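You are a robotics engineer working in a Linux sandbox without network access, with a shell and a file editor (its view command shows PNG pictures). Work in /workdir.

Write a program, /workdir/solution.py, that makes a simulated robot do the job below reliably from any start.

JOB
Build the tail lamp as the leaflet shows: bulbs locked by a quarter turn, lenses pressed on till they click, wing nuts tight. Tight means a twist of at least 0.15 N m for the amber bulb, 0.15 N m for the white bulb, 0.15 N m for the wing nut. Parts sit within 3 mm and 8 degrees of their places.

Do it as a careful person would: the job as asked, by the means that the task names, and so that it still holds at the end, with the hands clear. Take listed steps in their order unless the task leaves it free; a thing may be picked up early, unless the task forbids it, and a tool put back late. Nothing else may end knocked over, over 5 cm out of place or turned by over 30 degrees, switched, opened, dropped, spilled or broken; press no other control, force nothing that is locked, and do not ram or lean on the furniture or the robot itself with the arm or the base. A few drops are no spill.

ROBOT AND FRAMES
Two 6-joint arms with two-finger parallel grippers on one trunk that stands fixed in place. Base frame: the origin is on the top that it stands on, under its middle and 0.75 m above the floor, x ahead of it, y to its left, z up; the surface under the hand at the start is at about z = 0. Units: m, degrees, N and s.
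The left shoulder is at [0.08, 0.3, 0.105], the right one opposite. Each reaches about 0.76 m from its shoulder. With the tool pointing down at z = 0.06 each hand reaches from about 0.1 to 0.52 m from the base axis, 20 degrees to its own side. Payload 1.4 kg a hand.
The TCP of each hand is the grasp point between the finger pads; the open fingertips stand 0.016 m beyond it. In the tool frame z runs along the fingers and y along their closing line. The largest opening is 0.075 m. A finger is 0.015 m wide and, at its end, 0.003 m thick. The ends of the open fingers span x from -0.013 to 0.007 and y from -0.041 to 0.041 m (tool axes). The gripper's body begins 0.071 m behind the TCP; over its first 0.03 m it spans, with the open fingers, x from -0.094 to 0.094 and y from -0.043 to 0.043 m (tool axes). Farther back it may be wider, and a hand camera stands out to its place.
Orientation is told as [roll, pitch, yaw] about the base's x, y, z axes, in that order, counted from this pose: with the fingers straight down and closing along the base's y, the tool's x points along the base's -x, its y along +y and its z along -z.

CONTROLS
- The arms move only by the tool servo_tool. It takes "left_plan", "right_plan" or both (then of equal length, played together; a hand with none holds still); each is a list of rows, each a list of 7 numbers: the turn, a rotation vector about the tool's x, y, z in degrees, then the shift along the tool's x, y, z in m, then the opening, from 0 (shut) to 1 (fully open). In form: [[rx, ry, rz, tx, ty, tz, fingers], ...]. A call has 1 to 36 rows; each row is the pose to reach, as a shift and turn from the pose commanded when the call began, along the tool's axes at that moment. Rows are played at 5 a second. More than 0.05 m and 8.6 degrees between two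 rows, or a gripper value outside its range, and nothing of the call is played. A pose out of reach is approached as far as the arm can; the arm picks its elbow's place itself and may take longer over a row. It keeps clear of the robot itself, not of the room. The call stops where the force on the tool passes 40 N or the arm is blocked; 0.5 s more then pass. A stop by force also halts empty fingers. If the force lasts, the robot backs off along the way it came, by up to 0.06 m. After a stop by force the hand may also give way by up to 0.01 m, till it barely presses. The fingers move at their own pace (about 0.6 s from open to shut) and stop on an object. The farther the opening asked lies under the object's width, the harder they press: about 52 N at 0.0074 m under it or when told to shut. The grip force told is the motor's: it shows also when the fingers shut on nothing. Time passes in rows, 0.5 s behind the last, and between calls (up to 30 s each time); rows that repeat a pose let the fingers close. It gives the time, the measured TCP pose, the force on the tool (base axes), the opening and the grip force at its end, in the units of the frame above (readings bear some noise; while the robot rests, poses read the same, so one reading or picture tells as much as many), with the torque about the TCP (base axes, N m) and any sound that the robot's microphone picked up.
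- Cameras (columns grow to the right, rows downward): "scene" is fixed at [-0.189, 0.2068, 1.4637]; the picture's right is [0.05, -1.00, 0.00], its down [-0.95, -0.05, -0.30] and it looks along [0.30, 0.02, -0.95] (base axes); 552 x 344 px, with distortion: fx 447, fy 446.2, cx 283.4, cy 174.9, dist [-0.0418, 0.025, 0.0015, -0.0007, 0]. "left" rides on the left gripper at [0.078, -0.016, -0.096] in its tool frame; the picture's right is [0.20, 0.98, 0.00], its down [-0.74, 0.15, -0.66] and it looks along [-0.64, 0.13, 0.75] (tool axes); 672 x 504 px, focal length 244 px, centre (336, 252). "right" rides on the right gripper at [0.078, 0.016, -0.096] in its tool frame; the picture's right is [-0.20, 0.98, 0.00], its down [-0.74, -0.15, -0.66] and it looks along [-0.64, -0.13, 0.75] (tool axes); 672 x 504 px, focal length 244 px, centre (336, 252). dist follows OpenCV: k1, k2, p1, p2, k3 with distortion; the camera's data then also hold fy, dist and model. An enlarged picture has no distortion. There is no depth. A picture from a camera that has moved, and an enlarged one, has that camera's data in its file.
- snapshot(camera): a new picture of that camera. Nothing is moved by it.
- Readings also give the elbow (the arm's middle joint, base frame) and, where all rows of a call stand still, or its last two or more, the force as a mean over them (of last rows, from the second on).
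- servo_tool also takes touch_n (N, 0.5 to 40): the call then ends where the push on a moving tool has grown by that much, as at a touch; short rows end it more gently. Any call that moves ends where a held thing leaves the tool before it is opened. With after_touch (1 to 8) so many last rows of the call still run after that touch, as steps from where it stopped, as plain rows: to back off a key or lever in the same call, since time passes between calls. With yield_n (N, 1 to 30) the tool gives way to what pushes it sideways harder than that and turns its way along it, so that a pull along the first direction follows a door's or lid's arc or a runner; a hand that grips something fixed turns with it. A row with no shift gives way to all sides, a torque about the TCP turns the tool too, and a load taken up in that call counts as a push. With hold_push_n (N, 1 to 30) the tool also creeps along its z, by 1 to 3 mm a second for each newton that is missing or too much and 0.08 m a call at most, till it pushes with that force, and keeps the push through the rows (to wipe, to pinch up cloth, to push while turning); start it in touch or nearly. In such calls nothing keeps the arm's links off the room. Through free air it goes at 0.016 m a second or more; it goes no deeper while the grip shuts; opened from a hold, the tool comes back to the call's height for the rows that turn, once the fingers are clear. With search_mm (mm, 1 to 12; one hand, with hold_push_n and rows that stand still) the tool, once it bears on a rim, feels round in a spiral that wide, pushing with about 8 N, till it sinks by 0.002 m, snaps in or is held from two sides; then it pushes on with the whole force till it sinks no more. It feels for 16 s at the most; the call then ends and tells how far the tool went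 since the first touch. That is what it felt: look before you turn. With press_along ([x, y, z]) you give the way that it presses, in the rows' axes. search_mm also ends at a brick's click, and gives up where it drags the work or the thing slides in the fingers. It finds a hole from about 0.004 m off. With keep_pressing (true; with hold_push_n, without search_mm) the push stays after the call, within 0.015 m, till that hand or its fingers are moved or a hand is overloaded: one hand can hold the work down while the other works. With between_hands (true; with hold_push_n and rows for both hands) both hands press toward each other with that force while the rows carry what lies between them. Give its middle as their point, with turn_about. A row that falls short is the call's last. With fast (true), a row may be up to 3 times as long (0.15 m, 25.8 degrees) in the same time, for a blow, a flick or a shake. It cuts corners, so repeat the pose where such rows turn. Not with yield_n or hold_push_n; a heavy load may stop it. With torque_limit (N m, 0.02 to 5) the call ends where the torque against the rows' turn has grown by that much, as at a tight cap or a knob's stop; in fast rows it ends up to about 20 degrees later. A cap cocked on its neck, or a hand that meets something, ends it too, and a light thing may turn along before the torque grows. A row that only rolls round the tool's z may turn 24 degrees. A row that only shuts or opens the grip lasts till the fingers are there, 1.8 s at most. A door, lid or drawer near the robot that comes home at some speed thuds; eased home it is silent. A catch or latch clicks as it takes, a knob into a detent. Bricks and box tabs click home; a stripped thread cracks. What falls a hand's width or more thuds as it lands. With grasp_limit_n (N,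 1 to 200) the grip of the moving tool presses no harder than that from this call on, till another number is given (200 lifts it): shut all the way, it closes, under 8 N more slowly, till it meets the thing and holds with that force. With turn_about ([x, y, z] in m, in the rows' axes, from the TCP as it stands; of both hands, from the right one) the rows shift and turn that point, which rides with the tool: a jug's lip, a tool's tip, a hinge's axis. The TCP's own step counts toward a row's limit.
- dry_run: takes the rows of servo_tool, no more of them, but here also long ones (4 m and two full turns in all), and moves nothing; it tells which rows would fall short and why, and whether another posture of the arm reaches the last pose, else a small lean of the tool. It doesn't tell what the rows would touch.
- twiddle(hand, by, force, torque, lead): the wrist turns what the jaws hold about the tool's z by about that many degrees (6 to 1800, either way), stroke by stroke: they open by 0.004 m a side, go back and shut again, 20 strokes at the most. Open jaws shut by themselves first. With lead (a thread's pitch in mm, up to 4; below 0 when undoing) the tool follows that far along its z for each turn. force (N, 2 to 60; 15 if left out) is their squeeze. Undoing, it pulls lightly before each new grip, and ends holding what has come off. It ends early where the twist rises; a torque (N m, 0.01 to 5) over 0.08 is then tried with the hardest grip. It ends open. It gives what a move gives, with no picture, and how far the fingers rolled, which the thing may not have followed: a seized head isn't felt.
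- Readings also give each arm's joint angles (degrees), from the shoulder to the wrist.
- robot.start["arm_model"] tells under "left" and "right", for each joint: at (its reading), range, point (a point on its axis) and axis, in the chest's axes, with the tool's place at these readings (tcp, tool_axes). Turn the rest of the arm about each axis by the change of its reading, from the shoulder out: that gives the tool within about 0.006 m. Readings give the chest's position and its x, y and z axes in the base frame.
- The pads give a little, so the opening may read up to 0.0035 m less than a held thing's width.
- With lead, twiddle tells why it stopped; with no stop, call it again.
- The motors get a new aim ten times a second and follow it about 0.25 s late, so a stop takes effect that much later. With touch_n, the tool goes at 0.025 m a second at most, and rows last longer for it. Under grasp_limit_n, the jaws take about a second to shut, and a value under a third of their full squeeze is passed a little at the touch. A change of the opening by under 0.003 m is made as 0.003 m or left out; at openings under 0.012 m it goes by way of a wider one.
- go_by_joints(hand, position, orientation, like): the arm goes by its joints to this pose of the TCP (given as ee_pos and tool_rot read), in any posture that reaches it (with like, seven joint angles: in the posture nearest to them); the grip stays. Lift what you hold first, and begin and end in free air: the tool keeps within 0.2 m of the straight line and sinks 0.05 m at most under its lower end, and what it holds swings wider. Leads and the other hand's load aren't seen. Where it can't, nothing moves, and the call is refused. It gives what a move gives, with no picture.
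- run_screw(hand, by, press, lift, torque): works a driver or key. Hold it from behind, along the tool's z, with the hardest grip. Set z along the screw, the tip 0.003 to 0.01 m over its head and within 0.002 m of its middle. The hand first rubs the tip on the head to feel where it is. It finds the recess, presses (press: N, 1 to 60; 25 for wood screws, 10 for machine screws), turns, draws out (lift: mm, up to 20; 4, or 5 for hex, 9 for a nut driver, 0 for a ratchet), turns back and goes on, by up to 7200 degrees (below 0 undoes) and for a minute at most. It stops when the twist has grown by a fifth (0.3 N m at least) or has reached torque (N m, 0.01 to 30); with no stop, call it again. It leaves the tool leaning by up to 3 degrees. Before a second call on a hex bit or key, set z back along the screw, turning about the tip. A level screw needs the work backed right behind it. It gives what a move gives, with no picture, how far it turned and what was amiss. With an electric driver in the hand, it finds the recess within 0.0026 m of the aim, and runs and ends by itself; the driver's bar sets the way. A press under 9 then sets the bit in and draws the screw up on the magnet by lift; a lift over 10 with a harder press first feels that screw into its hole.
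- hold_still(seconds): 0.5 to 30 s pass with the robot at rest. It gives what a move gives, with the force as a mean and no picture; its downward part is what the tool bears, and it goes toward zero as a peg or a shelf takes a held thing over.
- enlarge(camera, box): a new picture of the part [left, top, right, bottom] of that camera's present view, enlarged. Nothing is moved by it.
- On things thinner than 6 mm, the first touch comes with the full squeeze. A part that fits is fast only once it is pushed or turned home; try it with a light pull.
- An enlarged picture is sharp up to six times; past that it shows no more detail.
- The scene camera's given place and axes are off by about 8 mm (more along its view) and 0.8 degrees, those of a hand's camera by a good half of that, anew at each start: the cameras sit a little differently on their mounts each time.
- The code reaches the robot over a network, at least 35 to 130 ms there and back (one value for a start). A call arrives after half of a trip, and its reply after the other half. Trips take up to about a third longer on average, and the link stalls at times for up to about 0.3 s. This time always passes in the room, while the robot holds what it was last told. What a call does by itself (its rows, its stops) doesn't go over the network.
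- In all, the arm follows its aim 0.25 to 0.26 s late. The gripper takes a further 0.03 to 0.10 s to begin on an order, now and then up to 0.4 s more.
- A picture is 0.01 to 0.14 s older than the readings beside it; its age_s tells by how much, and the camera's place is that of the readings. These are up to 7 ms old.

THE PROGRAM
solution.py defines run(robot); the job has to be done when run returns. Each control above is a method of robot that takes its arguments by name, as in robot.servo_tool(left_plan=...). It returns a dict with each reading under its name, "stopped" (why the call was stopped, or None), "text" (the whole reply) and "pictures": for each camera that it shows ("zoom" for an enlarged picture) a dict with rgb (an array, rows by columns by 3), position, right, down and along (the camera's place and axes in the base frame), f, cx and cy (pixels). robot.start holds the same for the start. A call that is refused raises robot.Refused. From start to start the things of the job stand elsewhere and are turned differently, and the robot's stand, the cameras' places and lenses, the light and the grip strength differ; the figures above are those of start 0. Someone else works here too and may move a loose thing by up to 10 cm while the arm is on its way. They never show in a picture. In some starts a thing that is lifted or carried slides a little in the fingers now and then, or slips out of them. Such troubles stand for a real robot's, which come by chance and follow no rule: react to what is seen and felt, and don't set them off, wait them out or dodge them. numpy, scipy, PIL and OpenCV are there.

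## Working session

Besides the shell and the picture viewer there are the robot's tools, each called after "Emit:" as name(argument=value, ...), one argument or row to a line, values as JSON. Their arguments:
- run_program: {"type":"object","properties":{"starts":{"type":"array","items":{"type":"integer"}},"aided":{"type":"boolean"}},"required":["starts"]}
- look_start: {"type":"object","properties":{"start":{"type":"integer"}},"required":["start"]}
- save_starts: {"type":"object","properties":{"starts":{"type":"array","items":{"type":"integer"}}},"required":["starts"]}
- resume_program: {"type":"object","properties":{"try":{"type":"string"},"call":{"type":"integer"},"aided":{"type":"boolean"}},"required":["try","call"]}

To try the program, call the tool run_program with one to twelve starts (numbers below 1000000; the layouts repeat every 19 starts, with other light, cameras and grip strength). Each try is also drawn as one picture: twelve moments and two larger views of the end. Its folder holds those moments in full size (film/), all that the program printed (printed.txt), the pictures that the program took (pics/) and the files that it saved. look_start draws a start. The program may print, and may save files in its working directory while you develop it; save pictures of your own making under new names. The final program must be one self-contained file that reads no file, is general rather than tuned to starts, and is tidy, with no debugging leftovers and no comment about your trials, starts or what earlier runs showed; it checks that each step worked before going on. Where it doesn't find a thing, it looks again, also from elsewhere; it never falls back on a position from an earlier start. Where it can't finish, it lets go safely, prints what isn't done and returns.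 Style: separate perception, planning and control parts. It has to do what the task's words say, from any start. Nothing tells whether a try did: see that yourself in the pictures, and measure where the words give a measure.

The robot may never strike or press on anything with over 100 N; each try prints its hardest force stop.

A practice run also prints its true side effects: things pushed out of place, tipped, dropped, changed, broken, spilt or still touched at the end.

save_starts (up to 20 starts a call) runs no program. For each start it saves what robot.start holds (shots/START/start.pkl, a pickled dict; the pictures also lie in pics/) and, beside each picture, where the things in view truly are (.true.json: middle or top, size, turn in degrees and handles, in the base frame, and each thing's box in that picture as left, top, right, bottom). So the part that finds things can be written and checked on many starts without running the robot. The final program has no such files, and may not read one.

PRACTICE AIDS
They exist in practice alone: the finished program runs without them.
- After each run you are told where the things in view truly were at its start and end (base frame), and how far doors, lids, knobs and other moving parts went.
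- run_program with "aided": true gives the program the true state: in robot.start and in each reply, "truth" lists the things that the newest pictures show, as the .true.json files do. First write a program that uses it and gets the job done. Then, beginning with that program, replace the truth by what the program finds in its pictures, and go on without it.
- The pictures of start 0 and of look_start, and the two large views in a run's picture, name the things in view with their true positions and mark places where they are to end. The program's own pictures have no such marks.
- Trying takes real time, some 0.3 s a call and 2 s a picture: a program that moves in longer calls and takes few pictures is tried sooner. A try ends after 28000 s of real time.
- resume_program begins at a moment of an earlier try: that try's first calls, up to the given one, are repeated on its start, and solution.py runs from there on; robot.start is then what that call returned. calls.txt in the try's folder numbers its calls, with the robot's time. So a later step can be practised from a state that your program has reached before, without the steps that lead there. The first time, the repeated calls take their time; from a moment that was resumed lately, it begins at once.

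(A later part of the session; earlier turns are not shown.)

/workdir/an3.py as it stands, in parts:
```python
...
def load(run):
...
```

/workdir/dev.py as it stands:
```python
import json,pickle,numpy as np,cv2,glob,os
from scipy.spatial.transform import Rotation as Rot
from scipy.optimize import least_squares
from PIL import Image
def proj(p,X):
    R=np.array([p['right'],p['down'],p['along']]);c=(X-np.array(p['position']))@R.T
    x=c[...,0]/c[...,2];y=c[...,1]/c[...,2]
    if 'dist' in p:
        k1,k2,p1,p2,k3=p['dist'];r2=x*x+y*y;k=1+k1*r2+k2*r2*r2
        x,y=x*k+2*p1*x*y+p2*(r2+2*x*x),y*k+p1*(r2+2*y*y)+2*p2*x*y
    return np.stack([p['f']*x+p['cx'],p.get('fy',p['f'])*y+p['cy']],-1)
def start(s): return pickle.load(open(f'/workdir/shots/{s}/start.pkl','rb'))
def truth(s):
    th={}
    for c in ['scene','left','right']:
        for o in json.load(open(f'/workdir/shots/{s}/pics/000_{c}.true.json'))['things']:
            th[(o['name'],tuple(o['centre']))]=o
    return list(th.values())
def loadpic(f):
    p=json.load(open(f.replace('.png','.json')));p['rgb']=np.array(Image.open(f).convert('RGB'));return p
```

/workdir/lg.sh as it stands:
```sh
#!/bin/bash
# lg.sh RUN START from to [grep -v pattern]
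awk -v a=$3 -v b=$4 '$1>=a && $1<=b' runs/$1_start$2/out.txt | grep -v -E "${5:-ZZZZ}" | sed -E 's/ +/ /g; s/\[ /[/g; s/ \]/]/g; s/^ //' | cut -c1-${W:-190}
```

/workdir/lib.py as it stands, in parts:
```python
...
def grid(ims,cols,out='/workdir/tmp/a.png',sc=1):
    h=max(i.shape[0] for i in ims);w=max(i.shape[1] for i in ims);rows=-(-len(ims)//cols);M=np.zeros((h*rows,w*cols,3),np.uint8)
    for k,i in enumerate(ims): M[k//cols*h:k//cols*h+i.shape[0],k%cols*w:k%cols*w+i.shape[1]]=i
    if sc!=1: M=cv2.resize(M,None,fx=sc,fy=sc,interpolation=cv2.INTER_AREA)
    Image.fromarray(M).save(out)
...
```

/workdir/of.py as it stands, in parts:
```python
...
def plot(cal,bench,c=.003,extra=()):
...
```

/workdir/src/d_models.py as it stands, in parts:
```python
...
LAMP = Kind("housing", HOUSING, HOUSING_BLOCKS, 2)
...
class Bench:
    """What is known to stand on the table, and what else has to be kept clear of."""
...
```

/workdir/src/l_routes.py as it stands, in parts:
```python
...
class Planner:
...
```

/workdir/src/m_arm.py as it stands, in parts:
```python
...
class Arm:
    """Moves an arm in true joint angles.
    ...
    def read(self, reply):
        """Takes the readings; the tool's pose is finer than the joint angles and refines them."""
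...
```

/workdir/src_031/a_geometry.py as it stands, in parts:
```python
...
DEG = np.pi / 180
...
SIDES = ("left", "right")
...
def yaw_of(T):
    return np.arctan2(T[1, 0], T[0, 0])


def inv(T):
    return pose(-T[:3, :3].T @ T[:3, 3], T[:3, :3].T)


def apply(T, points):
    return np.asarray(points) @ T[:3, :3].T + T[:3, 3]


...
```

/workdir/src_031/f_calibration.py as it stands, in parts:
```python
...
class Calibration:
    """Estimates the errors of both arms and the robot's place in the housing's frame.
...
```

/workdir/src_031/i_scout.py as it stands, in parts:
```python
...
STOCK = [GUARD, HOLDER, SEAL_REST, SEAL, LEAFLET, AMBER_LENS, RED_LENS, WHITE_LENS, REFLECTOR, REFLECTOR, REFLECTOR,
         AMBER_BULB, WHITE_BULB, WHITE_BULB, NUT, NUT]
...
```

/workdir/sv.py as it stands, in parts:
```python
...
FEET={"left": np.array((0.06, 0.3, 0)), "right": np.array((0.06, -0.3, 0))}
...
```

```bash
cd /workdir && for s in 50 51 52 53 54 55 59 63 66; do echo "== $s"; grep -E "perform HOP seal|ST sink|ST goes_in|goes_in right seal|goes_in left seal" runs/036_start$s/out.txt | head -4 | sed -E 's/ +/ /g' | cut -c1-190; done
```

```text
== 50
 84 137.2 >> perform HOP seal[125 114 14] left g4 final=True cost 0.6 to [ 0. 0. 0. 0. 0. 37.] q [-11. 42. 72. 68. -0. -10.] seal y0.0
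 109 165.1 ST sink l tcp [-1.1 31.4 54.6] w 13.9 slack [-0.3 1.4 0.2 0.1 0.2 -0. ] F [-1.2 1.8 2. ] T [-0.07 0.01 -0.02] load [ 0.6 0.2 0.1 0. 0.1 40.3]
 112 168.6 goes_in left seal y0.0 -> True
 112 168.6 ST goes_in l tcp [-1.3 31.4 47.5] w 13.9 slack [ 0.1 2.2 1.4 -0.4 1.5 -0. ] F [ 1. -0.2 8. ] T [-0.23 0.02 -0.03] load [ 1.1 0.9 0. -0.4 0.2 32.9]
== 51
 83 134.7 >> perform HOP seal[126 115 14] right g1 final=True cost 0.9 to [ 0. 0. 0. 0. 0. 37.] q [34. 50. 56. 66. -5. 33.] seal y0.0
 108 167.3 ST sink r tcp [ -4.3 -31.4 49.3] w 14.1 slack [ 0.2 2.1 0.2 -0.2 -0.1 -0.1] F [-2.7 -2.2 4.4] T [0.14 0.08 0.04] load [-0.3 0.3 0.1 -0.6 -0.2 39.5]
 111 170.8 goes_in right seal y0.0 -> False
 111 170.8 ST goes_in r tcp [ -4.4 -31.6 47.4] w 14.1 slack [ 0. 3.8 1.8 0.5 -1.1 -0.1] F [-2.3 -1.7 13.8] T [ 0.22 -0.05 -0.03] load [-0.4 0.7 0. -0.7 -0.4 37.5]
== 52
 85 146.2 >> perform HOP seal[125 114 14] left g5 final=True cost 0.8 to [ 0. 0. 0. 0. 0. 37.] q [-23. 38. 78. 56. 3. -23.] seal y0.0
 108 178.9 ST sink l tcp [-2.7 31.5 54.3] w 13.8 slack [ 0.3 1.6 0.2 -0. 0.2 -0.1] F [-1.6 0.8 2. ] T [ 0.06 -0.02 -0.03] load [-0.1 0.4 0. -0.3 0.3 40.2]
 110 181.3 goes_in left seal y0.0 -> True
 110 181.3 ST goes_in l tcp [-2.7 31.3 47.4] w 13.8 slack [-0. 1.8 1.2 0.6 0.6 0. ] F [-2.1 2.6 3.9] T [-0.09 -0.09 -0.07] load [ 0.5 1. -0.1 -0.6 0.3 32.9]
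== 53
 85 140.2 >> perform HOP seal[125 116 14] left g5 final=True cost 0.8 to [ 0. 0. 0. 0. 0. 37.] q [-13. 37. 78. 56. 1. -10.] seal y0.0
 106 167.8 ST sink l tcp [-4. 31. 50.5] w 13.8 slack [-0.1 1.3 0.4 0. -0.1 -0.3] F [-0.7 1.1 2.9] T [-0.09 0.05 0.05] load [ 0.4 0.3 -0.1 -0.5 0. 38.8]
 107 169.0 goes_in left seal y0.0 -> True
 107 169.0 ST goes_in l tcp [-3.4 31.7 48.9] w 13.8 slack [-0.2 1.5 0.6 0.2 0.3 0.1] F [-2.6 0.7 3.3] T [-0.1 -0.07 0.01] load [ 0.6 0.5 0.1 0.2 0.8 37.1]
== 54
 84 138.2 >> perform HOP seal[126 115 14] right g1 final=True cost 0.9 to [ 0. 0. 0. 0. 0. 37.] q [32. 52. 53. 67. -5. 32.] seal y0.0
 107 167.7 ST sink r tcp [ -2.2 -32. 51.2] w 14.1 slack [ 0.3 1.5 0.3 -0. -0.1 0.1] F [-2.9 -1.5 3.7] T [0.04 0. 0.01] load [-0.3 0.3 -0.1 0.2 -0.9 40.2]
 110 171.2 goes_in right seal y0.0 -> False
 110 171.2 ST goes_in r tcp [ -1.7 -32.6 47.9] w 14.1 slack [-0. 2.9 1.9 0.4 -1.1 -0.2] F [-0.6 1.2 10.4] T [ 0.1 -0.03 0.05] load [-0.6 0.7 -0.3 0.7 -1.6 36.8]
== 55
 86 145.3 >> perform HOP seal[126 114 14] left g5 final=True cost 0.8 to [ 0. 0. 0. 0. 0. 37.] q [-23. 41. 72. 58. 3. -22.] seal y0.0
 109 174.9 ST sink l tcp [-3.3 31.5 53.6] w 14.0 slack [-0.3 1.3 0.2 -0.1 0.2 0.2] F [-0.8 1.8 1.4] T [0.07 0.01 0.04] load [-0.2 0.2 0.1 0.1 0.3 41.2]
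 112 178.8 goes_in left seal y0.0 -> False
 112 178.8 ST goes_in l tcp [-3.2 32.6 50.2] w 14.0 slack [-0.1 3.3 1.9 0.7 0.9 0.2] F [-2.2 2.6 8.4] T [-0.15 -0.08 -0.03] load [ 0.3 0.4 0.2 0.2 1.6 37.5]
== 59
 97 164.4 ST sink r tcp [ -45.1 -340.4 71.6] w 65.3 slack [-0.2 2.3 0.8 -1.5 0.8 -0.9] F [-3.4 2.5 8.5] T [-0.21 0. -0.16] load [ 0.3 0.9 -29.9 -43.9 -340.6 0.3]
 104 176.0 >> perform HOP seal[125 114 14] left g4 final=True cost 0.7 to [ 0. 0. 0. 0. 0. 37.] q [-22. 47. 63. 72. -1. -22.] seal y0.0
 129 205.7 ST sink l tcp [-0.9 31.5 53.8] w 13.9 slack [-0.2 1.4 -0.1 -0.1 0. 0. ] F [-2.2 3.4 2.4] T [-0.07 -0.04 0. ] load [ 0.2 0.1 -0. 0.2 0.5 39.6]
 131 208.1 goes_in left seal y0.0 -> True
== 63
 87 154.0 >> perform HOP seal[126 131 14] left g0 final=True cost 0.8 to [ 0. 0. 180. 0. 0. 37.] q [-25. 13. 114. 54. -1. -72.] seal y0.0
 106 182.2 ST sink l tcp [ 0.6 31.2 53.5] w 13.9 slack [ 0.4 1.7 0.3 -0.1 0.1 0.4] F [-2.1 2.7 2.2] T [-0.13 -0.12 0. ] load [ 0.7 0.2 -179.8 -0.4 0.3 40.7]
 108 184.6 goes_in left seal y0.0 -> True
 108 184.6 ST goes_in l tcp [-0.3 31.9 49.5] w 13.9 slack [ 0.1 2.1 1.1 0.4 -1. 0. ] F [-0.9 1.8 4.7] T [-0.03 0. -0.01] load [ 1. 1.1 -180. -1.3 1.2 36.4]
== 66
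 85 137.3 >> perform HOP seal[126 114 14] left g0 final=True cost 0.5 to [ 0. 0. 0. 0. 0. 37.] q [ 9. 40. 74. 67. 0. 8.] seal y0.0
 106 162.2 ST sink l tcp [ -0.7 -30.9 51.8] w 14.0 slack [-0.4 1.9 0.1 -0.1 0.1 0.4] F [-1. 1.7 4.2] T [-0.02 0.07 0.11] load [ 0.2 0.4 0.1 -0.4 0.4 39.6]
 109 165.7 goes_in left seal y0.0 -> True
 109 165.7 ST goes_in l tcp [ -0.7 -31. 46.8] w 14.0 slack [-0. 2.3 1.1 -1.3 -0.8 0. ] F [-2. 0.8 7.7] T [-0.01 -0.13 0.01] load [ 0.2 1. 0. -0.5 0.3 34.6]
```

```bash
cd /workdir && python3 show.py 036 51 2 1.0 106-107 124-125
```

```text
4
```

View /workdir/tmp/a.png

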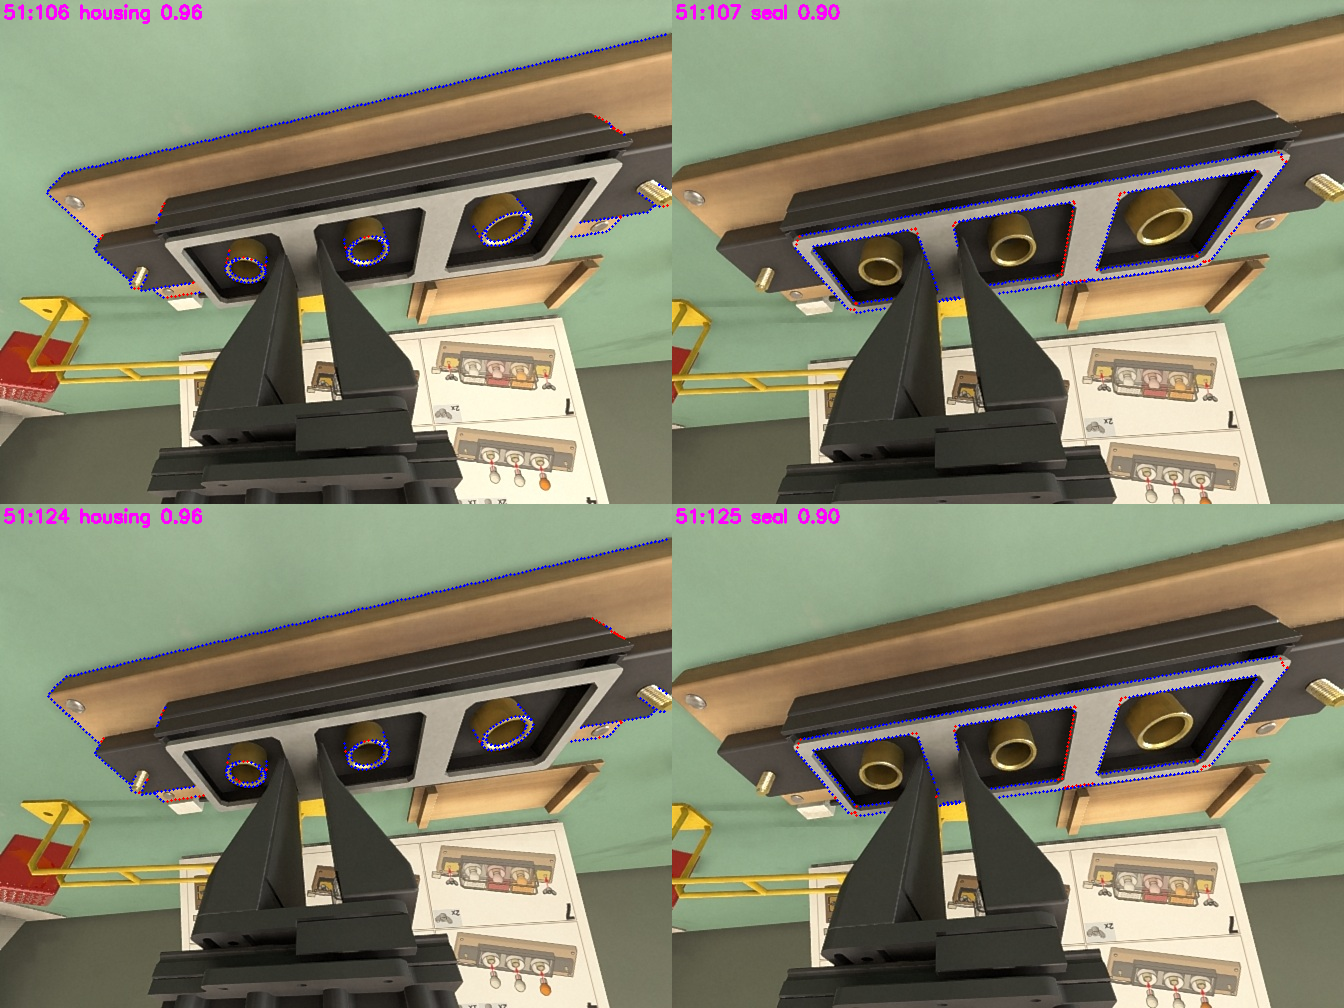

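```bash
cd /workdir && for s in 51 54 55; do echo "== $s"; grep -E "ST goes_in|ST sink" runs/036_start$s/out.txt | head -12 | sed -E 's/ +/ /g; s/tcp.*F /F /' | cut -c1-150; done; for d in runs/031_start*; do echo $d; grep -E "ST goes_in" $d/out.txt | head -1 | sed -E 's/ +/ /g; s/tcp.*F /F /' | cut -c1-150; done
```

```text
== 51
 108 167.3 ST sink r F [-2.7 -2.2 4.4] T [0.14 0.08 0.04] load [-0.3 0.3 0.1 -0.6 -0.2 39.5]
 111 170.8 ST goes_in r F [-2.3 -1.7 13.8] T [ 0.22 -0.05 -0.03] load [-0.4 0.7 0. -0.7 -0.4 37.5]
 126 186.7 ST sink r F [-4.4 -2.7 4.1] T [ 0.09 -0.12 0.02] load [-0.2 0.8 -0.2 0.2 -0.8 38.5]
 129 190.2 ST goes_in r F [-2.2 -0.6 13. ] T [ 0.16 0.03 -0.02] load [-0.3 1. -0.1 -0.3 -0.7 37.6]
 148 208.8 ST sink r F [-5.5 -3.3 4.6] T [ 0.13 -0.22 0. ] load [-0.1 0.4 0. 1.3 -0.4 39.3]
 151 212.3 ST goes_in r F [-2.6 -1.1 12.1] T [ 0.24 -0.07 0. ] load [-0.3 0.8 -0.1 1.1 -1.3 37.8]
 179 241.6 ST sink r F [-3.9 -2.5 4.2] T [ 0.05 -0.06 0.02] load [ 0.3 -0. 0.2 -0.5 0.9 38.6]
 182 245.1 ST goes_in r F [-2.4 -1.7 13. ] T [ 0.2 -0.02 0. ] load [ 0.2 0.2 0.2 -0.8 0.5 37.9]
 191 253.7 ST sink r F [-2.6 -2.8 5.6] T [0.22 0.07 0.06] load [ 0. 0.4 0. -0.3 0.9 39.7]
 194 257.2 ST goes_in r F [-2.9 -2.6 13.7] T [ 0.24 -0.03 0. ] load [-0.1 0.7 0.1 -1.1 1.3 38. ]
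 215 277.9 ST sink r F [-3.6 -1.5 5. ] T [-0.18 0.06 -0.04] load [-0.1 0.2 0. 0.2 -1.5 39.6]
 218 281.4 ST goes_in r F [-1.5 -1.4 13.2] T [0.13 0.02 0.03] load [-0.2 0.4 0.2 -0.4 -0.7 38.3]
== 54
 107 167.7 ST sink r F [-2.9 -1.5 3.7] T [0.04 0. 0.01] load [-0.3 0.3 -0.1 0.2 -0.9 40.2]
 110 171.2 ST goes_in r F [-0.6 1.2 10.4] T [ 0.1 -0.03 0.05] load [-0.6 0.7 -0.3 0.7 -1.6 36.8]
 126 188.3 ST sink r F [-3.7 -1.9 1.6] T [ 0.04 -0.02 0.02] load [ 0.1 -0. 0.3 -0.9 1.2 40.3]
 129 191.9 ST goes_in r F [ 0.3 -0.2 12.6] T [0.13 0.11 0.06] load [-0.1 0.3 0.3 -1.1 1.1 37.4]
 142 204.8 ST sink r F [-1. -0.1 3.1] T [0.07 0.04 0. ] load [-0.2 -0. -0.1 1.1 -0.4 40.6]
 145 208.5 ST goes_in r F [-0.1 -1.9 10.7] T [0.19 0.06 0.01] load [-0.5 0.5 0. 0.1 0.1 37. ]
 156 219.2 ST sink r F [-2.1 -2.2 3.7] T [ 0.09 0.01 -0.01] load [ 0.5 -0.1 0.1 0.2 0.8 39.6]
 159 222.8 ST goes_in r F [-3.3 -0.9 11.1] T [ 0.24 -0.05 -0.03] load [ 0.3 0.2 0.1 0.1 0.4 37.4]
 180 243.4 ST sink r F [-1.2 -1.8 3.1] T [ 0.03 0. -0.04] load [ 0.2 -0.1 0. -0.3 1.1 40.3]
 183 246.9 ST goes_in r F [-0.8 0.2 10.1] T [ 0.06 0.02 -0.01] load [-0. 0.2 -0.2 0.1 0.2 37.7]
 195 258.6 ST sink r F [-3.1 -0.4 4.5] T [-0.24 -0.03 0. ] load [ 1.2 0.3 0. 0.3 -1.2 42.4]
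 198 262.2 ST goes_in r F [ 0. -0.6 9.3] T [-0.03 0.04 0.02] load [ 0.9 0.9 0.1 0.4 -1.2 37.9]
== 55
 109 174.9 ST sink l F [-0.8 1.8 1.4] T [0.07 0.01 0.04] load [-0.2 0.2 0.1 0.1 0.3 41.2]
 112 178.8 ST goes_in l F [-2.2 2.6 8.4] T [-0.15 -0.08 -0.03] load [ 0.3 0.4 0.2 0.2 1.6 37.5]
 128 193.9 ST sink l F [-2. 2.5 0.7] T [ 0. 0.04 -0.01] load [-0.4 0.1 -0.1 -0.4 -0.5 42.9]
 131 197.6 ST goes_in l F [-0.8 0.4 9.7] T [-0.06 -0.06 0.02] load [ 0.2 0.3 0.2 0.9 1.3 37.7]
 140 206.6 ST sink l F [-1.3 1.4 1.7] T [ 0. -0.03 0.01] load [ 0.3 0.1 0.3 1.7 0.9 40.7]
 143 210.4 ST goes_in l F [-0.1 -0.6 10.2] T [-0.14 -0.06 -0.02] load [ 0.5 0.3 0.1 0.7 1.3 37.5]
 166 233.9 ST sink l F [-3.8 3.3 0.5] T [-0.08 -0.03 -0.01] load [ 0.2 0.4 -0. -1.2 0.3 40.3]
 169 237.7 ST goes_in l F [-2.9 2.9 8.8] T [-0.01 -0.05 0. ] load [ 0.4 0.4 0.1 -0.7 0.9 38.9]
 196 265.9 ST sink l F [-2.3 1.5 1.1] T [0. 0.03 0.02] load [-0.5 -0.4 0.1 0.2 1.2 42.8]
 199 269.7 ST goes_in l F [ 0.8 -1.3 9.2] T [ 0.27 0.07 -0.02] load [-0.2 -0.3 0. -0. 1. 39.7]
 208 278.5 ST sink l F [-0.8 1.8 0.9] T [ 0. 0.05 -0.04] load [-0.2 0.3 -0. -0.2 -1.5 43. ]
 211 282.2 ST goes_in l F [0.8 0.8 7.8] T [-0.25 -0.01 -0.02] load [ 0.4 0.6 0.1 0.9 0.7 38.4]
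runs/031_start38
 107 170.9 ST goes_in l F [-2. 0.8 4.6] T [-0.05 -0.01 -0.03] load [ 0.6 1.5 -0. -0.4 -0.1 36.1]
runs/031_start39
 107 171.1 ST goes_in l F [-1.3 1.7 5. ] T [ 0.01 -0.03 -0.06] load [ 0.5 0.4 -0. -0.6 0.3 34.5]
runs/031_start40
 128 221.3 ST goes_in l F [ 0.6 0.6 11.3] T [ 0.07 0.17 -0.02] load [ 0.4 1. -0.1 -1.6 -0.3 34.2]
runs/031_start41
 111 182.7 ST goes_in l F [-3.4 1.6 7.1] T [-0.07 -0.11 0.02] load [ 0.8 1.4 0. -0.6 0.4 33.7]
runs/031_start42
 106 171.7 ST goes_in l F [-0.4 0.8 5.3] T [-0.09 0.07 -0.02] load [ 0.5 0.8 -0.1 -0.3 0.6 36.3]
runs/031_start43
runs/031_start44
 116 183.8 ST goes_in l F [-1.4 0.1 9. ] T [ 0.12 -0.2 0.04] load [ 0.5 0.1 -179.9 1.1 1. 40. ]
runs/031_start45
 107 172.8 ST goes_in l F [-0.5 -0.7 5.1] T [-0.02 0.08 -0.03] load [ 0.2 0.5 0.1 0.1 1.3 36.7]
runs/031_start46
 106 173.3 ST goes_in l F [-0.6 0.3 6. ] T [-0.04 0.04 0.05] load [ 0.5 0.3 -0.2 -0.3 0.2 36.6]
runs/031_start47
 123 184.4 ST goes_in l F [-0.7 -0.1 3.7] T [0.08 0.09 0. ] load [-0.9 0.7 0.2 -0. 0.4 36.6]
runs/031_start48
 115 179.0 ST goes_in r F [-2.5 -1.1 11.4] T [ 0.16 -0.11 -0.01] load [-0.1 0.7 0.1 -0.6 -0.5 36.7]
runs/031_start49
 116 184.3 ST goes_in l F [1.4 1. 9.8] T [-0.13 -0.09 -0.04] load [ 0.7 0.8 -0.1 -0.4 0.5 33.6]
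```

```bash
cd /workdir && W=170 ./lg.sh 036 58 70 200 'ST |settle' | head -50; cat runs/036_start58/printed.txt | tail -30 | cut -c1-220
```

```text
81 136.2 CHECKPOINT seat0 rss 352
81 136.2 >> fill seal y0.0
81 136.2 !! next_move no way was found to bring the seal to its place
81 136.2 >> recover seal y0.0
82 140.4 back_off right -> None
82 140.4 !! next_move no way was found to bring the seal to its place
82 140.4 >> recover seal y0.0
83 144.4 back_off right -> None
83 144.4 !! next_move no way was found to bring the seal to its place
83 144.4 >> recover seal y0.0
84 148.4 back_off right -> None
84 148.4 !! next_move no way was found to bring the seal to its place
84 148.4 >> recover seal y0.0
85 152.3 back_off right -> None
85 152.3 !! next_move no way was found to bring the seal to its place
85 152.3 >> recover seal y0.0
86 156.4 back_off right -> None
86 156.4 !! next_move no way was found to bring the seal to its place
86 156.4 >> recover seal y0.0
87 160.5 back_off right -> None
87 160.5 !! next_move no way was found to bring the seal to its place
87 160.5 >> recover seal y0.0
88 164.6 back_off right -> None
88 164.6 !! next_move no way was found to bring the seal to its place
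88 164.6 >> recover seal y0.0
89 168.6 back_off right -> None
89 168.6 !! next_move no way was found to bring the seal to its place
89 168.6 >> recover seal y0.0
90 172.6 back_off right -> None
90 172.6 !! next_move no way was found to bring the seal to its place
90 172.6 !! fill no way was found to bring the seal to its place
90 172.6 STOPPED no way was found to bring the seal to its place
91 176.7 back_off right -> None
93 181.9 back_off left -> None
94 184.9 END rss 352 real 244 cpu 56 {'snapshot': [34.0, 28.0, 0.0], 'go_by_joints': [2.0, 1.0, 2.0], 'servo_tool': [56.0, 93.0, 183.0], 'enlarge': [2.0, 1.0, 0.0]}
STOPPED no way was found to bring the seal to its place 13
```

View /workdir/runs/036_start58/film.png

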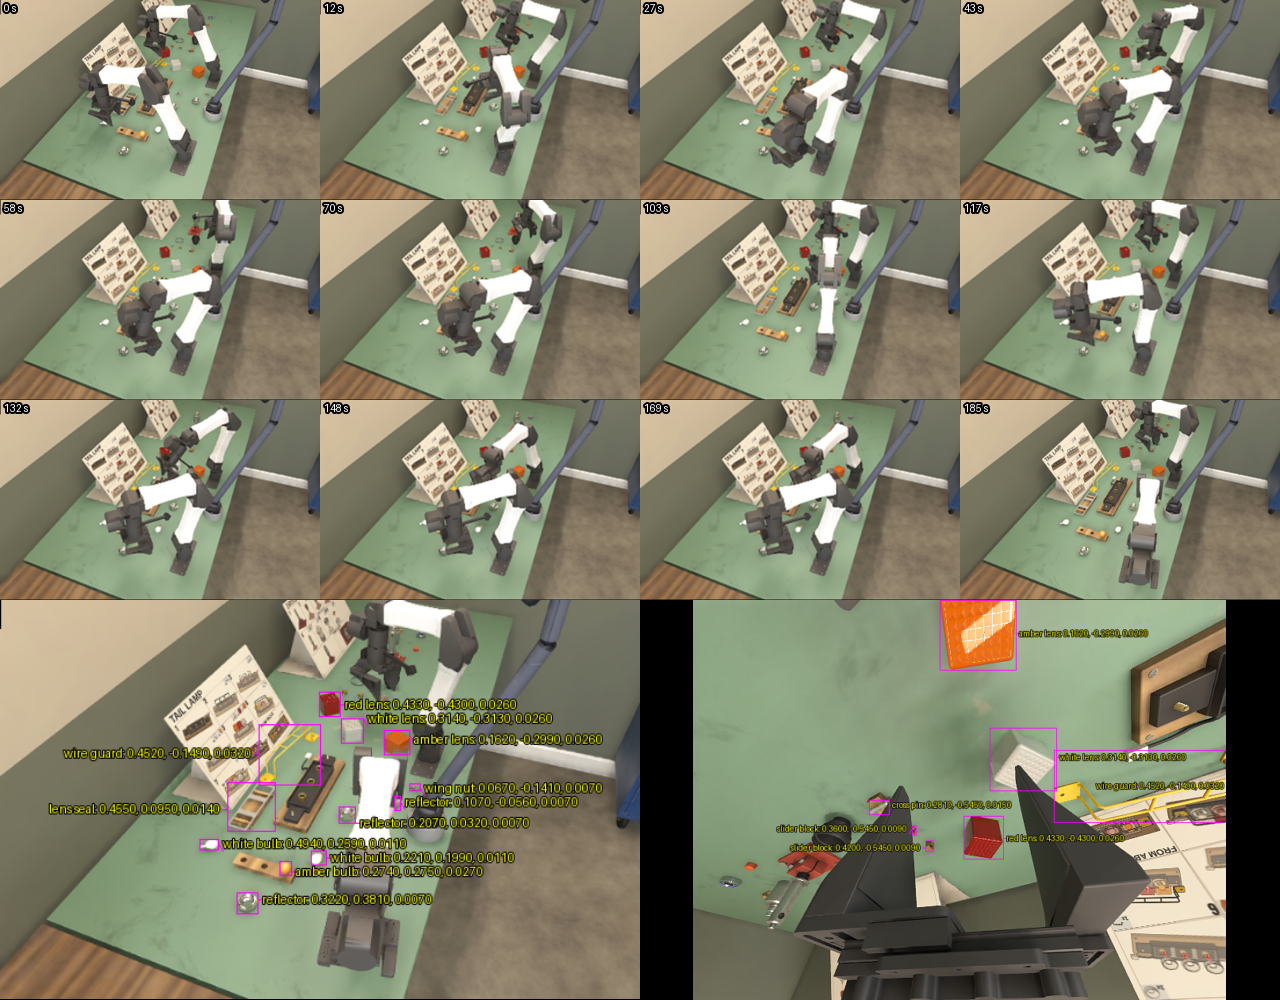

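```bash
cd /workdir && cat of.py lib.py show.py | cut -c1-260
```

```text
"""offline job from a recorded survey"""
from sv import *
class NoRobot: start=None
def blank_arm(cal,side,reading,aim=None,width=.075):
    a=Arm.__new__(Arm);a.side,a.calibration,a.reading,a.aim,a.width,a.opening,a.load,a.correction=side,cal,reading,reading if aim is None else aim,width,width,None,np.eye(4);return a
def offline(s):
    d=survey(s);cal=Calibration(FEET);cal.fingertips=d['tips'];cal.solve();bench=Bench();eyes=Eyes(None,bench,cal);scout=Scout(bench,cal,eyes)
    shots=[Shot(blank_arm(cal,v['side'],v['reading'],v['aim'],v['width']),blank_arm(cal,SIDES[1-SIDES.index(v['side'])],v['other']),mkview(cal,v)) for v in d['views']]
    return d,cal,bench,scout,shots
KN={k.name:k for k in STOCK+[LAMP]}
def save_layout(s,cal,bench): pickle.dump(dict(cal=cal.__dict__,things=[(t.kind.name,t.pose) for t in bench.things],top=bench.top,clutter=[(type(c).__name__,c.__dict__) for c in bench.clutter]),open(f'/workdir/tmp/lay{s}.pkl','wb'))
def load_layout(s):
    d=pickle.load(open(f'/workdir/tmp/lay{s}.pkl','rb'));cal=Calibration(FEET);cal.__dict__.update(d['cal']);bench=Bench();bench.things+=[Thing(KN[n],T) for n,T in d['things'][1:]];bench.top=d['top']
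    for n,v in d['clutter']:
        c=globals()[n].__new__(globals()[n]);c.__dict__.update(v);bench.clutter.append(c)
    arms={k:blank_arm(cal,k,perch(0,.17,.195,15*DEG)) for k in SIDES};return cal,bench,arms
def plot(cal,bench,c=.003,extra=()):
    xs,ys=np.arange(.45,-.42,-c),np.arange(.62,-.8,-c);im=np.full((len(xs),len(ys),3),235,np.uint8)
    def lay(blocks,z,col):
        P=np.stack(np.broadcast_arrays(xs[:,None],ys[None],z),-1)
        if blocks: im[np.min([b.distance(P) for b in blocks],0)<.0015]=col
    for z,col in((.01,(190,190,255)),(.04,(130,130,255)),(.1,(70,70,200)),(.5,(0,0,90))): lay(bench.clutter,z,col)
    lay(cal.fixed_blocks(),.005,(0,0,0))
    for t in bench.things:
        for so in t.kind.looks(t.pose):
            if so.radius:
                p=apply(t.pose,so.points);cv2.fillConvexPoly(im,np.round(cv2.convexHull(np.c_[(.62-p[:,1])/c,(.45-p[:,0])/c].astype(np.float32))).astype(np.int32),[int(v*.85) for v in list(COLOURS.values())[so.material]])
    for p in extra: cv2.circle(im,(int((.62-p[1])/c),int((.45-p[0])/c)),2,(255,0,255),-1)
    return im
import glob,pickle,json,time,sys
for _f in sorted(glob.glob('/workdir/src/*.py')): exec(compile(open(_f).read(),_f,'exec'))
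from dev import start,truth,loadpic
from PIL import Image
np.set_printoptions(precision=2,suppress=True,linewidth=170)
K6=np.array([57.3]*3+[1e3]*3)
def draw(view,T,solids,scene=(),sc=1.5,reach=4,im=None):
    if im is None: im=cv2.resize(view.rgb.astype(np.uint8),None,fx=sc,fy=sc,interpolation=cv2.INTER_CUBIC)
    o=Outline(view,T,solids,scene,4)
    if len(o.points):
        d,w=o.edges(reach)
        for p,e,t in zip(o.pixels,d,w):
            q=(p+.5)*sc-.5
            cv2.circle(im,(int(q[0]*4),int(q[1]*4)),4,(0,0,255) if t>.3 and abs(e)<1.5 else (255,0,0),-1,shift=2)
    return im
def grid(ims,cols,out='/workdir/tmp/a.png',sc=1):
    h=max(i.shape[0] for i in ims);w=max(i.shape[1] for i in ims);rows=-(-len(ims)//cols);M=np.zeros((h*rows,w*cols,3),np.uint8)
    for k,i in enumerate(ims): M[k//cols*h:k//cols*h+i.shape[0],k%cols*w:k%cols*w+i.shape[1]]=i
    if sc!=1: M=cv2.resize(M,None,fx=sc,fy=sc,interpolation=cv2.INTER_AREA)
    Image.fromarray(M).save(out)
def truth_housing(tr):
    s=[o for o in tr if o['name']=='lens seal'][0]
    return flat(*s['centre'][:2],np.radians(s['yaw']+90))@pose((-.125,-.115,0))
def scatter(x,y,c,title='',size=(500,400)):
    im=np.full((size[1],size[0],3),255,np.uint8);x,y,c=map(np.asarray,(x,y,c))
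    def ax(v,n):
        lo,hi=v.min(),v.max();st=10**np.floor(np.log10((hi-lo)/2.5));st*=5 if (hi-lo)/st>15 else 2 if (hi-lo)/st>8 else 1
        return (lambda u:(35+(u-lo)/(hi-lo)*(n-50))),np.arange(np.ceil(lo/st)*st,hi,st)
    fx,tx=ax(x,size[0]);fy,ty=ax(y,size[1]);H=size[1]
    for t in tx: cv2.line(im,(int(fx(t)),0),(int(fx(t)),H),(220,)*3);cv2.putText(im,f'{t:g}',(int(fx(t))-10,H-5),0,.4,0)
    for t in ty: cv2.line(im,(0,H-int(fy(t))),(size[0],H-int(fy(t))),(220,)*3);cv2.putText(im,f'{t:g}',(0,H-int(fy(t))),0,.4,0)
    col=cv2.applyColorMap(np.uint8((c-c.min())/(np.ptp(c)+1e-9)*255)[:,None],cv2.COLORMAP_JET)[:,0,::-1]
    for a,b,k in zip(fx(x),fy(y),col): cv2.circle(im,(int(a),H-int(b)),2,k.tolist(),-1)
    cv2.putText(im,f'{title} [{c.min():.3g},{c.max():.3g}]',(40,14),0,.45,0);return im
"""python3 show.py RUN START cols scale n1 n2-n3 ... [raw] -> tmp/a.png : recorded pictures with the fitted outlines"""
from lib import *
ALLK={k.name:k for k in STOCK+[LAMP]}
def records(run,s): return pickle.load(open(f'/workdir/runs/{run}_start{s}/rec.pkl','rb'))
def view_of(run,s,r):
    rgb=cv2.imread(f'/workdir/runs/{run}_start{s}/r{r["n"]:04d}.jpg')[...,::-1]
    return View(dict(rgb=rgb,f=r['f'],cx=r['c'][0]+.5,cy=r['c'][1]+.5),r['cam'],[(a,eval(b)) for a,b in r['grip']])
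def scene_of(r): return [(a,eval(b)) for a,b in r['scene']]
def pic(run,s,n,R=None,raw=False):
    R=[r for r in (R or records(run,s)) if r['n']==n];v=view_of(run,s,R[0]);sc=672/v.rgb.shape[1]
    im=cv2.resize(v.rgb.astype(np.uint8),None,fx=sc,fy=sc,interpolation=cv2.INTER_CUBIC);last={}
    for r in R:
        k=(r['name'],tuple(np.round(r['T'][:3,3],2)))
        if k not in last or r['score']>last[k]['score']+.15: last[k]=r
    for r in last.values():
        if not raw: draw(view_of(run,s,r),r['out'],eval(r['solids']),scene_of(r),sc,im=im)
    cv2.putText(im,f'{s}:{n} '+' '.join(f"{r['name'][:9]} {r['score']:.2f}" for r in last.values()),(3,18),0,.6,(255,0,255),2);return im
if __name__=='__main__':
    a=sys.argv[1:];raw='raw' in a;a=[x for x in a if x!='raw'];run,s0,cols,sc=a[0],a[1],int(a[2]),float(a[3]);ims=[]
    for p in a[4:]:
        s=s0
        if ':' in p: s,p=p.split(':')
        R=records(run,s);lo,hi=map(int,(p.split('-')*2)[:2])
        ims+=[pic(run,s,n,R,raw) for n in sorted({r['n'] for r in R if lo<=r['n']<=hi})]
    grid(ims,cols,sc=sc);print(len(ims))
```

```bash
cd /workdir && cat src/h_charts.py; cat src/c_solids.py | sed -n 60,134p
```

```text
# ======================================================================================
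# Perception: finding things by their colours in wide pictures
# ======================================================================================

# Each tint's shade against the table's: the mean and the spread of the three measures, and how unusual it is.
TINTS = {
    "table": ((0, 0, -0.03), (0.07, 0.04, 0.12), 0.0), "dark": ((0.41, 0.12, -0.3), (0.12, 0.06, 0.1), 0.5),
    "grey": ((0.32, 0.1, -0.04), (0.09, 0.05, 0.07), 0.5), "white": ((0.29, 0.12, 0.1), (0.08, 0.06, 0.04), 0.5),
    "wood": ((0.69, -0.15, -0.08), (0.1, 0.08, 0.1), 0.5), "amber": ((1.3, -0.7, -0.1), (0.3, 0.3, 0.12), 1.5),
    "yellow": ((0.52, -0.75, 0.05), (0.12, 0.2, 0.08), 1.5), "red": ((2.4, 0, -0.38), (0.55, 0.1, 0.12), 1.5),
    "other": ((0, 0, 0), (9, 9, 9), 7.0),
}
# How much each tint speaks for a material.
SUPPORT = {
    "table": {"table": 1}, "dark": {"dark": 1}, "brass": {"dark": 1, "wood": 1, "yellow": 1}, "wood": {"wood": 1},
    "yellow": {"yellow": 1}, "amber": {"amber": 1, "yellow": 0.5, "wood": 0.2}, "red": {"red": 1},
    "white": {"white": 1, "grey": 0.5}, "rubber": {"grey": 1, "white": 0.7},
    "steel": {"grey": 1, "white": 1, "dark": 0.6}, "frosted": {"grey": 1, "white": 1},
    "paper": {"white": 1, "grey": 1, "wood": 0.6, "dark": 0.6, "amber": 0.6, "yellow": 0.6, "red": 0.6},
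}
SUPPORT = np.array([[SUPPORT.get(material, {}).get(tint, 0) for tint in TINTS] for material in COLOURS], np.float32)


def table_shade(views):
    """The shade of the table in one camera's pictures: the commonest greenish one below it."""
    shades = np.vstack([shade(view.rgb[::8, ::8])[steepness(view)[::8, ::8] > 0.6] for view in views])
    green = shades[(shades[:, 0] < -0.02) & (shades[:, 1] < -0.08) & (shades[:, 2] > 1.65)]
    return np.median(green if len(green) > 100 else shades, 0)


def steepness(view):
    """For each pixel, the sine of the angle by which it looks down."""
    x, y = ((np.arange(size, dtype=np.float32) - centre) / view.focal for size, centre in zip(view.size, view.centre))
    right, down, along = view.pose[2, :3].astype(np.float32)
    return -(right * x + down * y[:, None] + along) / np.sqrt(1 + x ** 2 + y[:, None] ** 2)


class Sight:
    """A wide picture as tints, with the weight of each pixel and the height below which known things hide it."""

    def __init__(self, view, table, robot):
        self.view = view
        offset = shade(cv2.GaussianBlur(np.float32(view.rgb), (3, 3), 0.6)) - table
        misfit = [(((offset - np.float32(mean)) / np.float32(spread)) ** 2).sum(-1) / 2 + unusual
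                  for mean, spread, unusual in TINTS.values()]
        self.tints = np.argmin(misfit, 0).astype(np.uint8)
        self.weight = np.float32(steepness(view) - 0.35).clip(0) * ~view.cover(robot + view.near_things(), 6)
        self.unexplained = self.hidden = None

    def merit(self, T, solids, scene):
        """How much of a body's outline the picture shows well."""
        columns, rows = np.round(Outline(self.view, T, solids, scene, 4).pixels).astype(int).T
        return self.weight[rows, columns].sum()

    def explain(self, scene):
        """Lets what known things account for pass as bare table."""
        self.unexplained, self.hidden = self.tints.copy(), np.full(self.tints.shape, -1, np.float32)
        solids = [(apply(T, solid.points)[:, 2].max(), T, solid) for T, some in scene for solid in some if solid.radius]
        accounted = np.zeros(self.tints.shape, np.uint8)
        for top, T, solid in sorted(solids, key=lambda entry: entry[0]):
            self.view.paint(self.hidden, T, solid, top, 3)
            self.view.paint(accounted, T, solid, solid.material, 3)
        self.unexplained[SUPPORT[accounted, self.tints] > 0.4] = 0

    def lay_on(self, origin, cell, shape):
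        """Tints and weights on a level grid."""
        view = self.view
        lens = np.array([(view.focal, 0, view.centre[0]), (0, view.focal, view.centre[1]), (0, 0, 1)])
        mapping = lens @ view.pose[:3, :3].T @ np.c_[EY * cell, EX * cell, origin - view.pose[:3, 3]]
        tints, weight, hidden = (cv2.warpPerspective(image, mapping, shape[::-1],
                                                     flags=cv2.INTER_NEAREST | cv2.WARP_INVERSE_MAP)
                                 for image in (self.unexplained, self.weight, self.hidden))
        return tints, weight * (hidden < origin[2] + 0.002)


def pattern(T, solids, cell, count=200):
    """Points on the lower part of a body as seen from above, and round it: x, y, z, material and weight."""
    points = np.vstack([apply(T, solid.points) for solid in solids])
    margin = 4 * cell
    xs, ys = (np.arange(low - margin, high + margin, cell / 2) for low, high in zip(points.min(0), points.max(0)[:2]))
    grid = np.stack(np.meshgrid(xs, ys, indexing="ij"), -1)
    eye = EZ * 20
    rays = (np.c_[grid.reshape(-1, 2), np.zeros(grid[..., 0].size)] - eye) @ T[:3, :3]
    solids = [solid for solid in solids if solid.radius]
    depths = np.array([solid.depth_along(apply(inv(T), eye), rays) for solid in solids]).reshape(-1, *grid.shape[:2])
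    materials = np.array([solid.material for solid in solids])[depths.argmin(0)]
    heights = eye[2] * (1 - depths.min(0))
    inside = np.isfinite(heights)
    away, nearest = distance_transform_edt(~inside, cell / 2, return_indices=True)
    table = np.dstack([grid, heights[tuple(nearest)], materials[tuple(nearest)]])
    low = table[..., 2] < 0.07
    rows, random = [], np.random.default_rng(0)
    for where, sign in ((inside, 1), ((away > 1.2 * cell) & (away < margin), -1)):
        chosen = random.permutation(table[where & low])[:count]
        rows.append(np.c_[chosen, np.full(len(chosen), sign / len(chosen))])
    return np.vstack(rows)


class Chart:
    """What some sights show of a stretch of the table: at each height, the share of each tint in each cell."""

    def __init__(self, sights, scene, corners, cell, margin=0.0):
        self.sights, self.cell, self.layers = sights, cell, {}
        self.low = np.min(corners, 0) - margin
        self.shape = tuple(np.ceil((np.max(corners, 0) + margin - self.low) / cell).astype(int) + 1)
        self.within = np.zeros(self.shape, np.uint8)
        cv2.fillConvexPoly(self.within, np.round((corners - self.low)[:, ::-1] / cell).astype(np.int32), 1)
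        for sight in sights:
            sight.explain(scene)

    def layer(self, height):
        if height not in self.layers:
            votes = np.zeros((len(TINTS), self.shape[0] * self.shape[1]), np.float32)
            for sight in self.sights:
                tints, weight = sight.lay_on(np.r_[self.low, height], self.cell, self.shape)
                votes[tints.ravel(), np.arange(tints.size)] += weight.ravel()
            self.layers[height] = (votes / (votes.sum(0) + 0.02)).reshape(-1, *self.shape)
        return self.layers[height]

    def table_top(self):
        """The corners of the table, as far as it was seen."""
        bare = cv2.erode((self.layer(0.0)[0] > 0.6).astype(np.uint8) * self.within, np.ones((5, 5), np.uint8))
        cells = np.argwhere(bare)
        if len(cells) < 100:
            raise Trouble("the table was not seen")
        return self.low + self.cell * cells[ConvexHull(cells, qhull_options="QJ").vertices]

    def support(self, height, material, inside):
        """How much speaks for a material in each cell; round a thing, how much speaks against its ending there."""
        tints = SUPPORT[material] if inside else (SUPPORT[material] + 1 - SUPPORT[MATERIAL["table"]]) / 2
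        return np.tensordot(tints, self.layer(height), 1)

    def match(self, solids, rest, yaws):
        """How well a body matches at best, in the given rest and turned by one of the yaws, and its pose there."""
        points = pattern(rest, solids, self.cell)
        pad, level = int(norm(points[:, :2]).max() / self.cell) + 2, 2 * self.cell
        keys = [(round(z / level) * level, int(material), weight > 0) for z, material, weight in points[:, 2:]]
        support = {key: np.pad(self.support(*key), pad) for key in set(keys)}
        best = (-1.0, rest)
        for yaw in yaws:
            total = self.within.astype(np.float32) * 2 - 2
            cells = np.round(apply(flat(0, 0, yaw), points[:, :3])[:, :2] / self.cell).astype(int) + pad
            for (i, j), key, weight in zip(cells, keys, points[:, 4]):
                cv2.scaleAdd(support[key][i:i + self.shape[0], j:j + self.shape[1]], weight, total, total)
            if total.max() > best[0]:
                at = self.low + self.cell * np.array(np.unravel_index(total.argmax(), self.shape))
                best = (float(total.max()), flat(*at, yaw) @ rest)
        return best

    def find(self, kind):
        """The best match of a kind in any of its rests."""
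        matches = []
        for rest in kind.rests:
            period = kind.period(rest)
            yaws = np.linspace(0, period, int(period * (kind.reach + 0.01) / (2 * self.cell)) + 1, endpoint=False)
            matches.append(self.match(kind.front or kind.looks(rest), rest, yaws))
        return max(matches, key=lambda match: match[0])
    return np.vstack([slab(half_x, half_y - bevel, low + bevel, high - bevel),
                      slab(half_x - bevel, half_y, low + bevel, high - bevel),
                      slab(half_x - bevel, half_y - bevel, low, high)])


def lathe(profile, x=0.0, y=0.0, sides=24):
    """Rings of (radius, height) round an upright axis."""
    turns = np.arange(sides) * 2 * np.pi / sides
    ring = np.c_[np.cos(turns), np.sin(turns)] * (1 + (np.pi / sides) ** 2 / 3)
    return np.vstack([np.c_[ring * radius + (x, y), np.full(sides, z)] for radius, z in profile])


def frame_along(start, end):
    """A pose at start whose z points to end."""
    z = unit(np.subtract(end, start, dtype=float))
    x = unit(np.cross(EY if abs(z[1]) < 0.9 else EZ, z))
    return pose(start, np.c_[x, np.cross(z, x), z])


def rod(start, end, radius):
    length = norm(np.subtract(end, start))
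    return apply(frame_along(start, end), lathe([(radius, 0), (radius, length)], sides=10))


@dataclass
class Block:
    """A box whose upright edges may be rounded, as far as to a cylinder."""
    pose: np.ndarray
    half: tuple
    corner: float = 0.0

    def placed(self, T):
        return Block(T @ self.pose, self.half, self.corner)

    def solid(self):
        return Solid(apply(self.pose, slab(*self.half[:2], -self.half[2], self.half[2], corner=0.99 * self.corner)),
                     "unknown")

    def distance(self, points):
        beyond = np.abs((points - self.pose[:3, 3]) @ self.pose[:3, :3]) - self.half
        x, y = beyond[..., 0] + self.corner, beyond[..., 1] + self.corner
        aside = np.hypot(np.maximum(x, 0), np.maximum(y, 0)) + np.minimum(np.maximum(x, y), 0) - self.corner
        above = beyond[..., 2]
        return np.hypot(np.maximum(aside, 0), np.maximum(above, 0)) + np.minimum(np.maximum(aside, above), 0)


class Patch:
    """Cells of a grid on the table on which something of a certain height stands."""

    def __init__(self, cells, low, cell, height):
        self.aside, self.low, self.cell, self.height = distance_transform_edt(~cells, cell) - cell / 2, low, cell, height
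        self.pose, self.half = np.eye(4), (10.0, 10.0, height)

    def distance(self, points):
        at = np.clip(np.round((points[..., :2] - self.low) / self.cell).astype(int), 0, np.array(self.aside.shape) - 1)
        return np.hypot(np.maximum(self.aside[at[..., 0], at[..., 1]], 0), np.maximum(points[..., 2] - self.height, 0))


def block(half_x, half_y, low, high, x=0.0, y=0.0, corner=0.0):
    return Block(pose((x, y, (low + high) / 2)), (half_x, half_y, (high - low) / 2), corner)


def post(radius, low, high, x=0.0, y=0.0):
    return block(radius, radius, low, high, x, y, radius)


def beam(start, end, radius):
    half = norm(np.subtract(end, start)) / 2
    return Block(frame_along(start, end) @ pose(EZ * half), (radius, radius, half + radius / 2), radius)


def beads(start, end, radius, pitch):
    """Balls (x, y, z, radius) in a row."""
    count = int(np.ceil(norm(np.subtract(end, start)) / pitch)) + 1
    return np.c_[np.linspace(start, end, count), np.full(count, radius)]
```

```bash
cd /workdir && cat > ck.py <<'EOF'
"""load a checkpoint offline: cal,bench,arms,planner=load_ck(run,start,seat)"""
from of import *
import zlib,io,glob
ALLK={k.name:k for k in STOCK+[LAMP]}
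def load_ck(run,s,seat):
    g={}
    for k in ALLK.values():
        g['k'+k.name]=k
        for i,gr in enumerate(k.grasps): g[f'g{k.name}{i}']=gr
    for c in(Calibration,Arm,Bench,Thing,Load,Block,Solid,Grasp,Patch): g['c'+c.__name__]=c
    g['robot']=None
    class Up(pickle.Unpickler):
        def persistent_load(s,k): return g[k]
    f=glob.glob(f'/workdir/runs/{run}_start{s}/ck_*_seat{seat}.bin')[0]
    d=Up(io.BytesIO(zlib.decompress(open(f,'rb').read()))).load();cl=[]
    for n,v in d['bench']['clutter']:
        c=g['c'+n].__new__(g['c'+n]);c.__dict__.update({a:(np.float64(x) if a=='aside' else x) for a,x in v.items()});cl.append(c)
    d['bench']['clutter']=cl
    cal=Calibration(FEET);cal.__dict__.update(d['cal']);bench=Bench();bench.__dict__.update(d['bench']);arms={}
    for h in SIDES:
        a=Arm.__new__(Arm);a.__dict__.update(d['arms'][h]);a.calibration=cal;arms[h]=a
    return cal,bench,arms,Planner(bench,cal,arms)
def things(cal,bench):
    for t in bench.things: print(f'{t.kind.name:12s}',np.round(t.middle*1e3),'base',np.round(apply(inv(cal.base),t.middle)*1e3),'yaw',round(yaw_of(t.pose)/DEG),'F'*t.fitted)
if __name__=='__main__':
    ims=[]
    for a in sys.argv[2:]:
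        s,seat=a.split(':');cal,bench,arms,pl=load_ck(sys.argv[1],s,seat);things(cal,bench);ims.append(plot(cal,bench,.002))
    grid(ims,2)
EOF
python3 ck.py 036 58:0
```

```text
housing      [15. -5. 23.] base [342. -27.  23.] yaw 0 
leaflet      [491. 240. 132.] base [820. 215. 132.] yaw 1 
guard        [ 122. -130.   32.] base [ 448. -153.   32.] yaw 169 
bulb holder  [  1. 296.   8.] base [330. 274.   8.] yaw 0 
seal rest    [128. 115.   6.] base [456.  92.   6.] yaw 0 
seal         [127. 116.  14.] base [455.  93.  14.] yaw 0 
amber lens   [-169. -279.   25.] base [ 156. -300.   25.] yaw 66 
red lens     [ 104. -412.   25.] base [ 427. -435.   25.] yaw 43 
white lens   [ -16. -294.   25.] base [ 308. -316.   25.] yaw 33 
reflector    [-223.  -37.    7.] base [103. -57.   7.] yaw 0 
reflector    [-123.   52.    7.] base [204.  31.   7.] yaw 0 
reflector    [ -6. 402.   7.] base [324. 380.   7.] yaw 0 
amber bulb   [-56. 295.  27.] base [273. 274.  27.] yaw 0 
white bulb   [-109.  219.   11.] base [220. 198.  11.] yaw 77 
white bulb   [164. 280.  11.] base [493. 257.  11.] yaw -149 
wing nut     [-263. -121.    7.] base [  63. -141.    7.] yaw -8 
wing nut     [-111.  -66.    7.] base [215. -86.   7.] yaw -177 
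```

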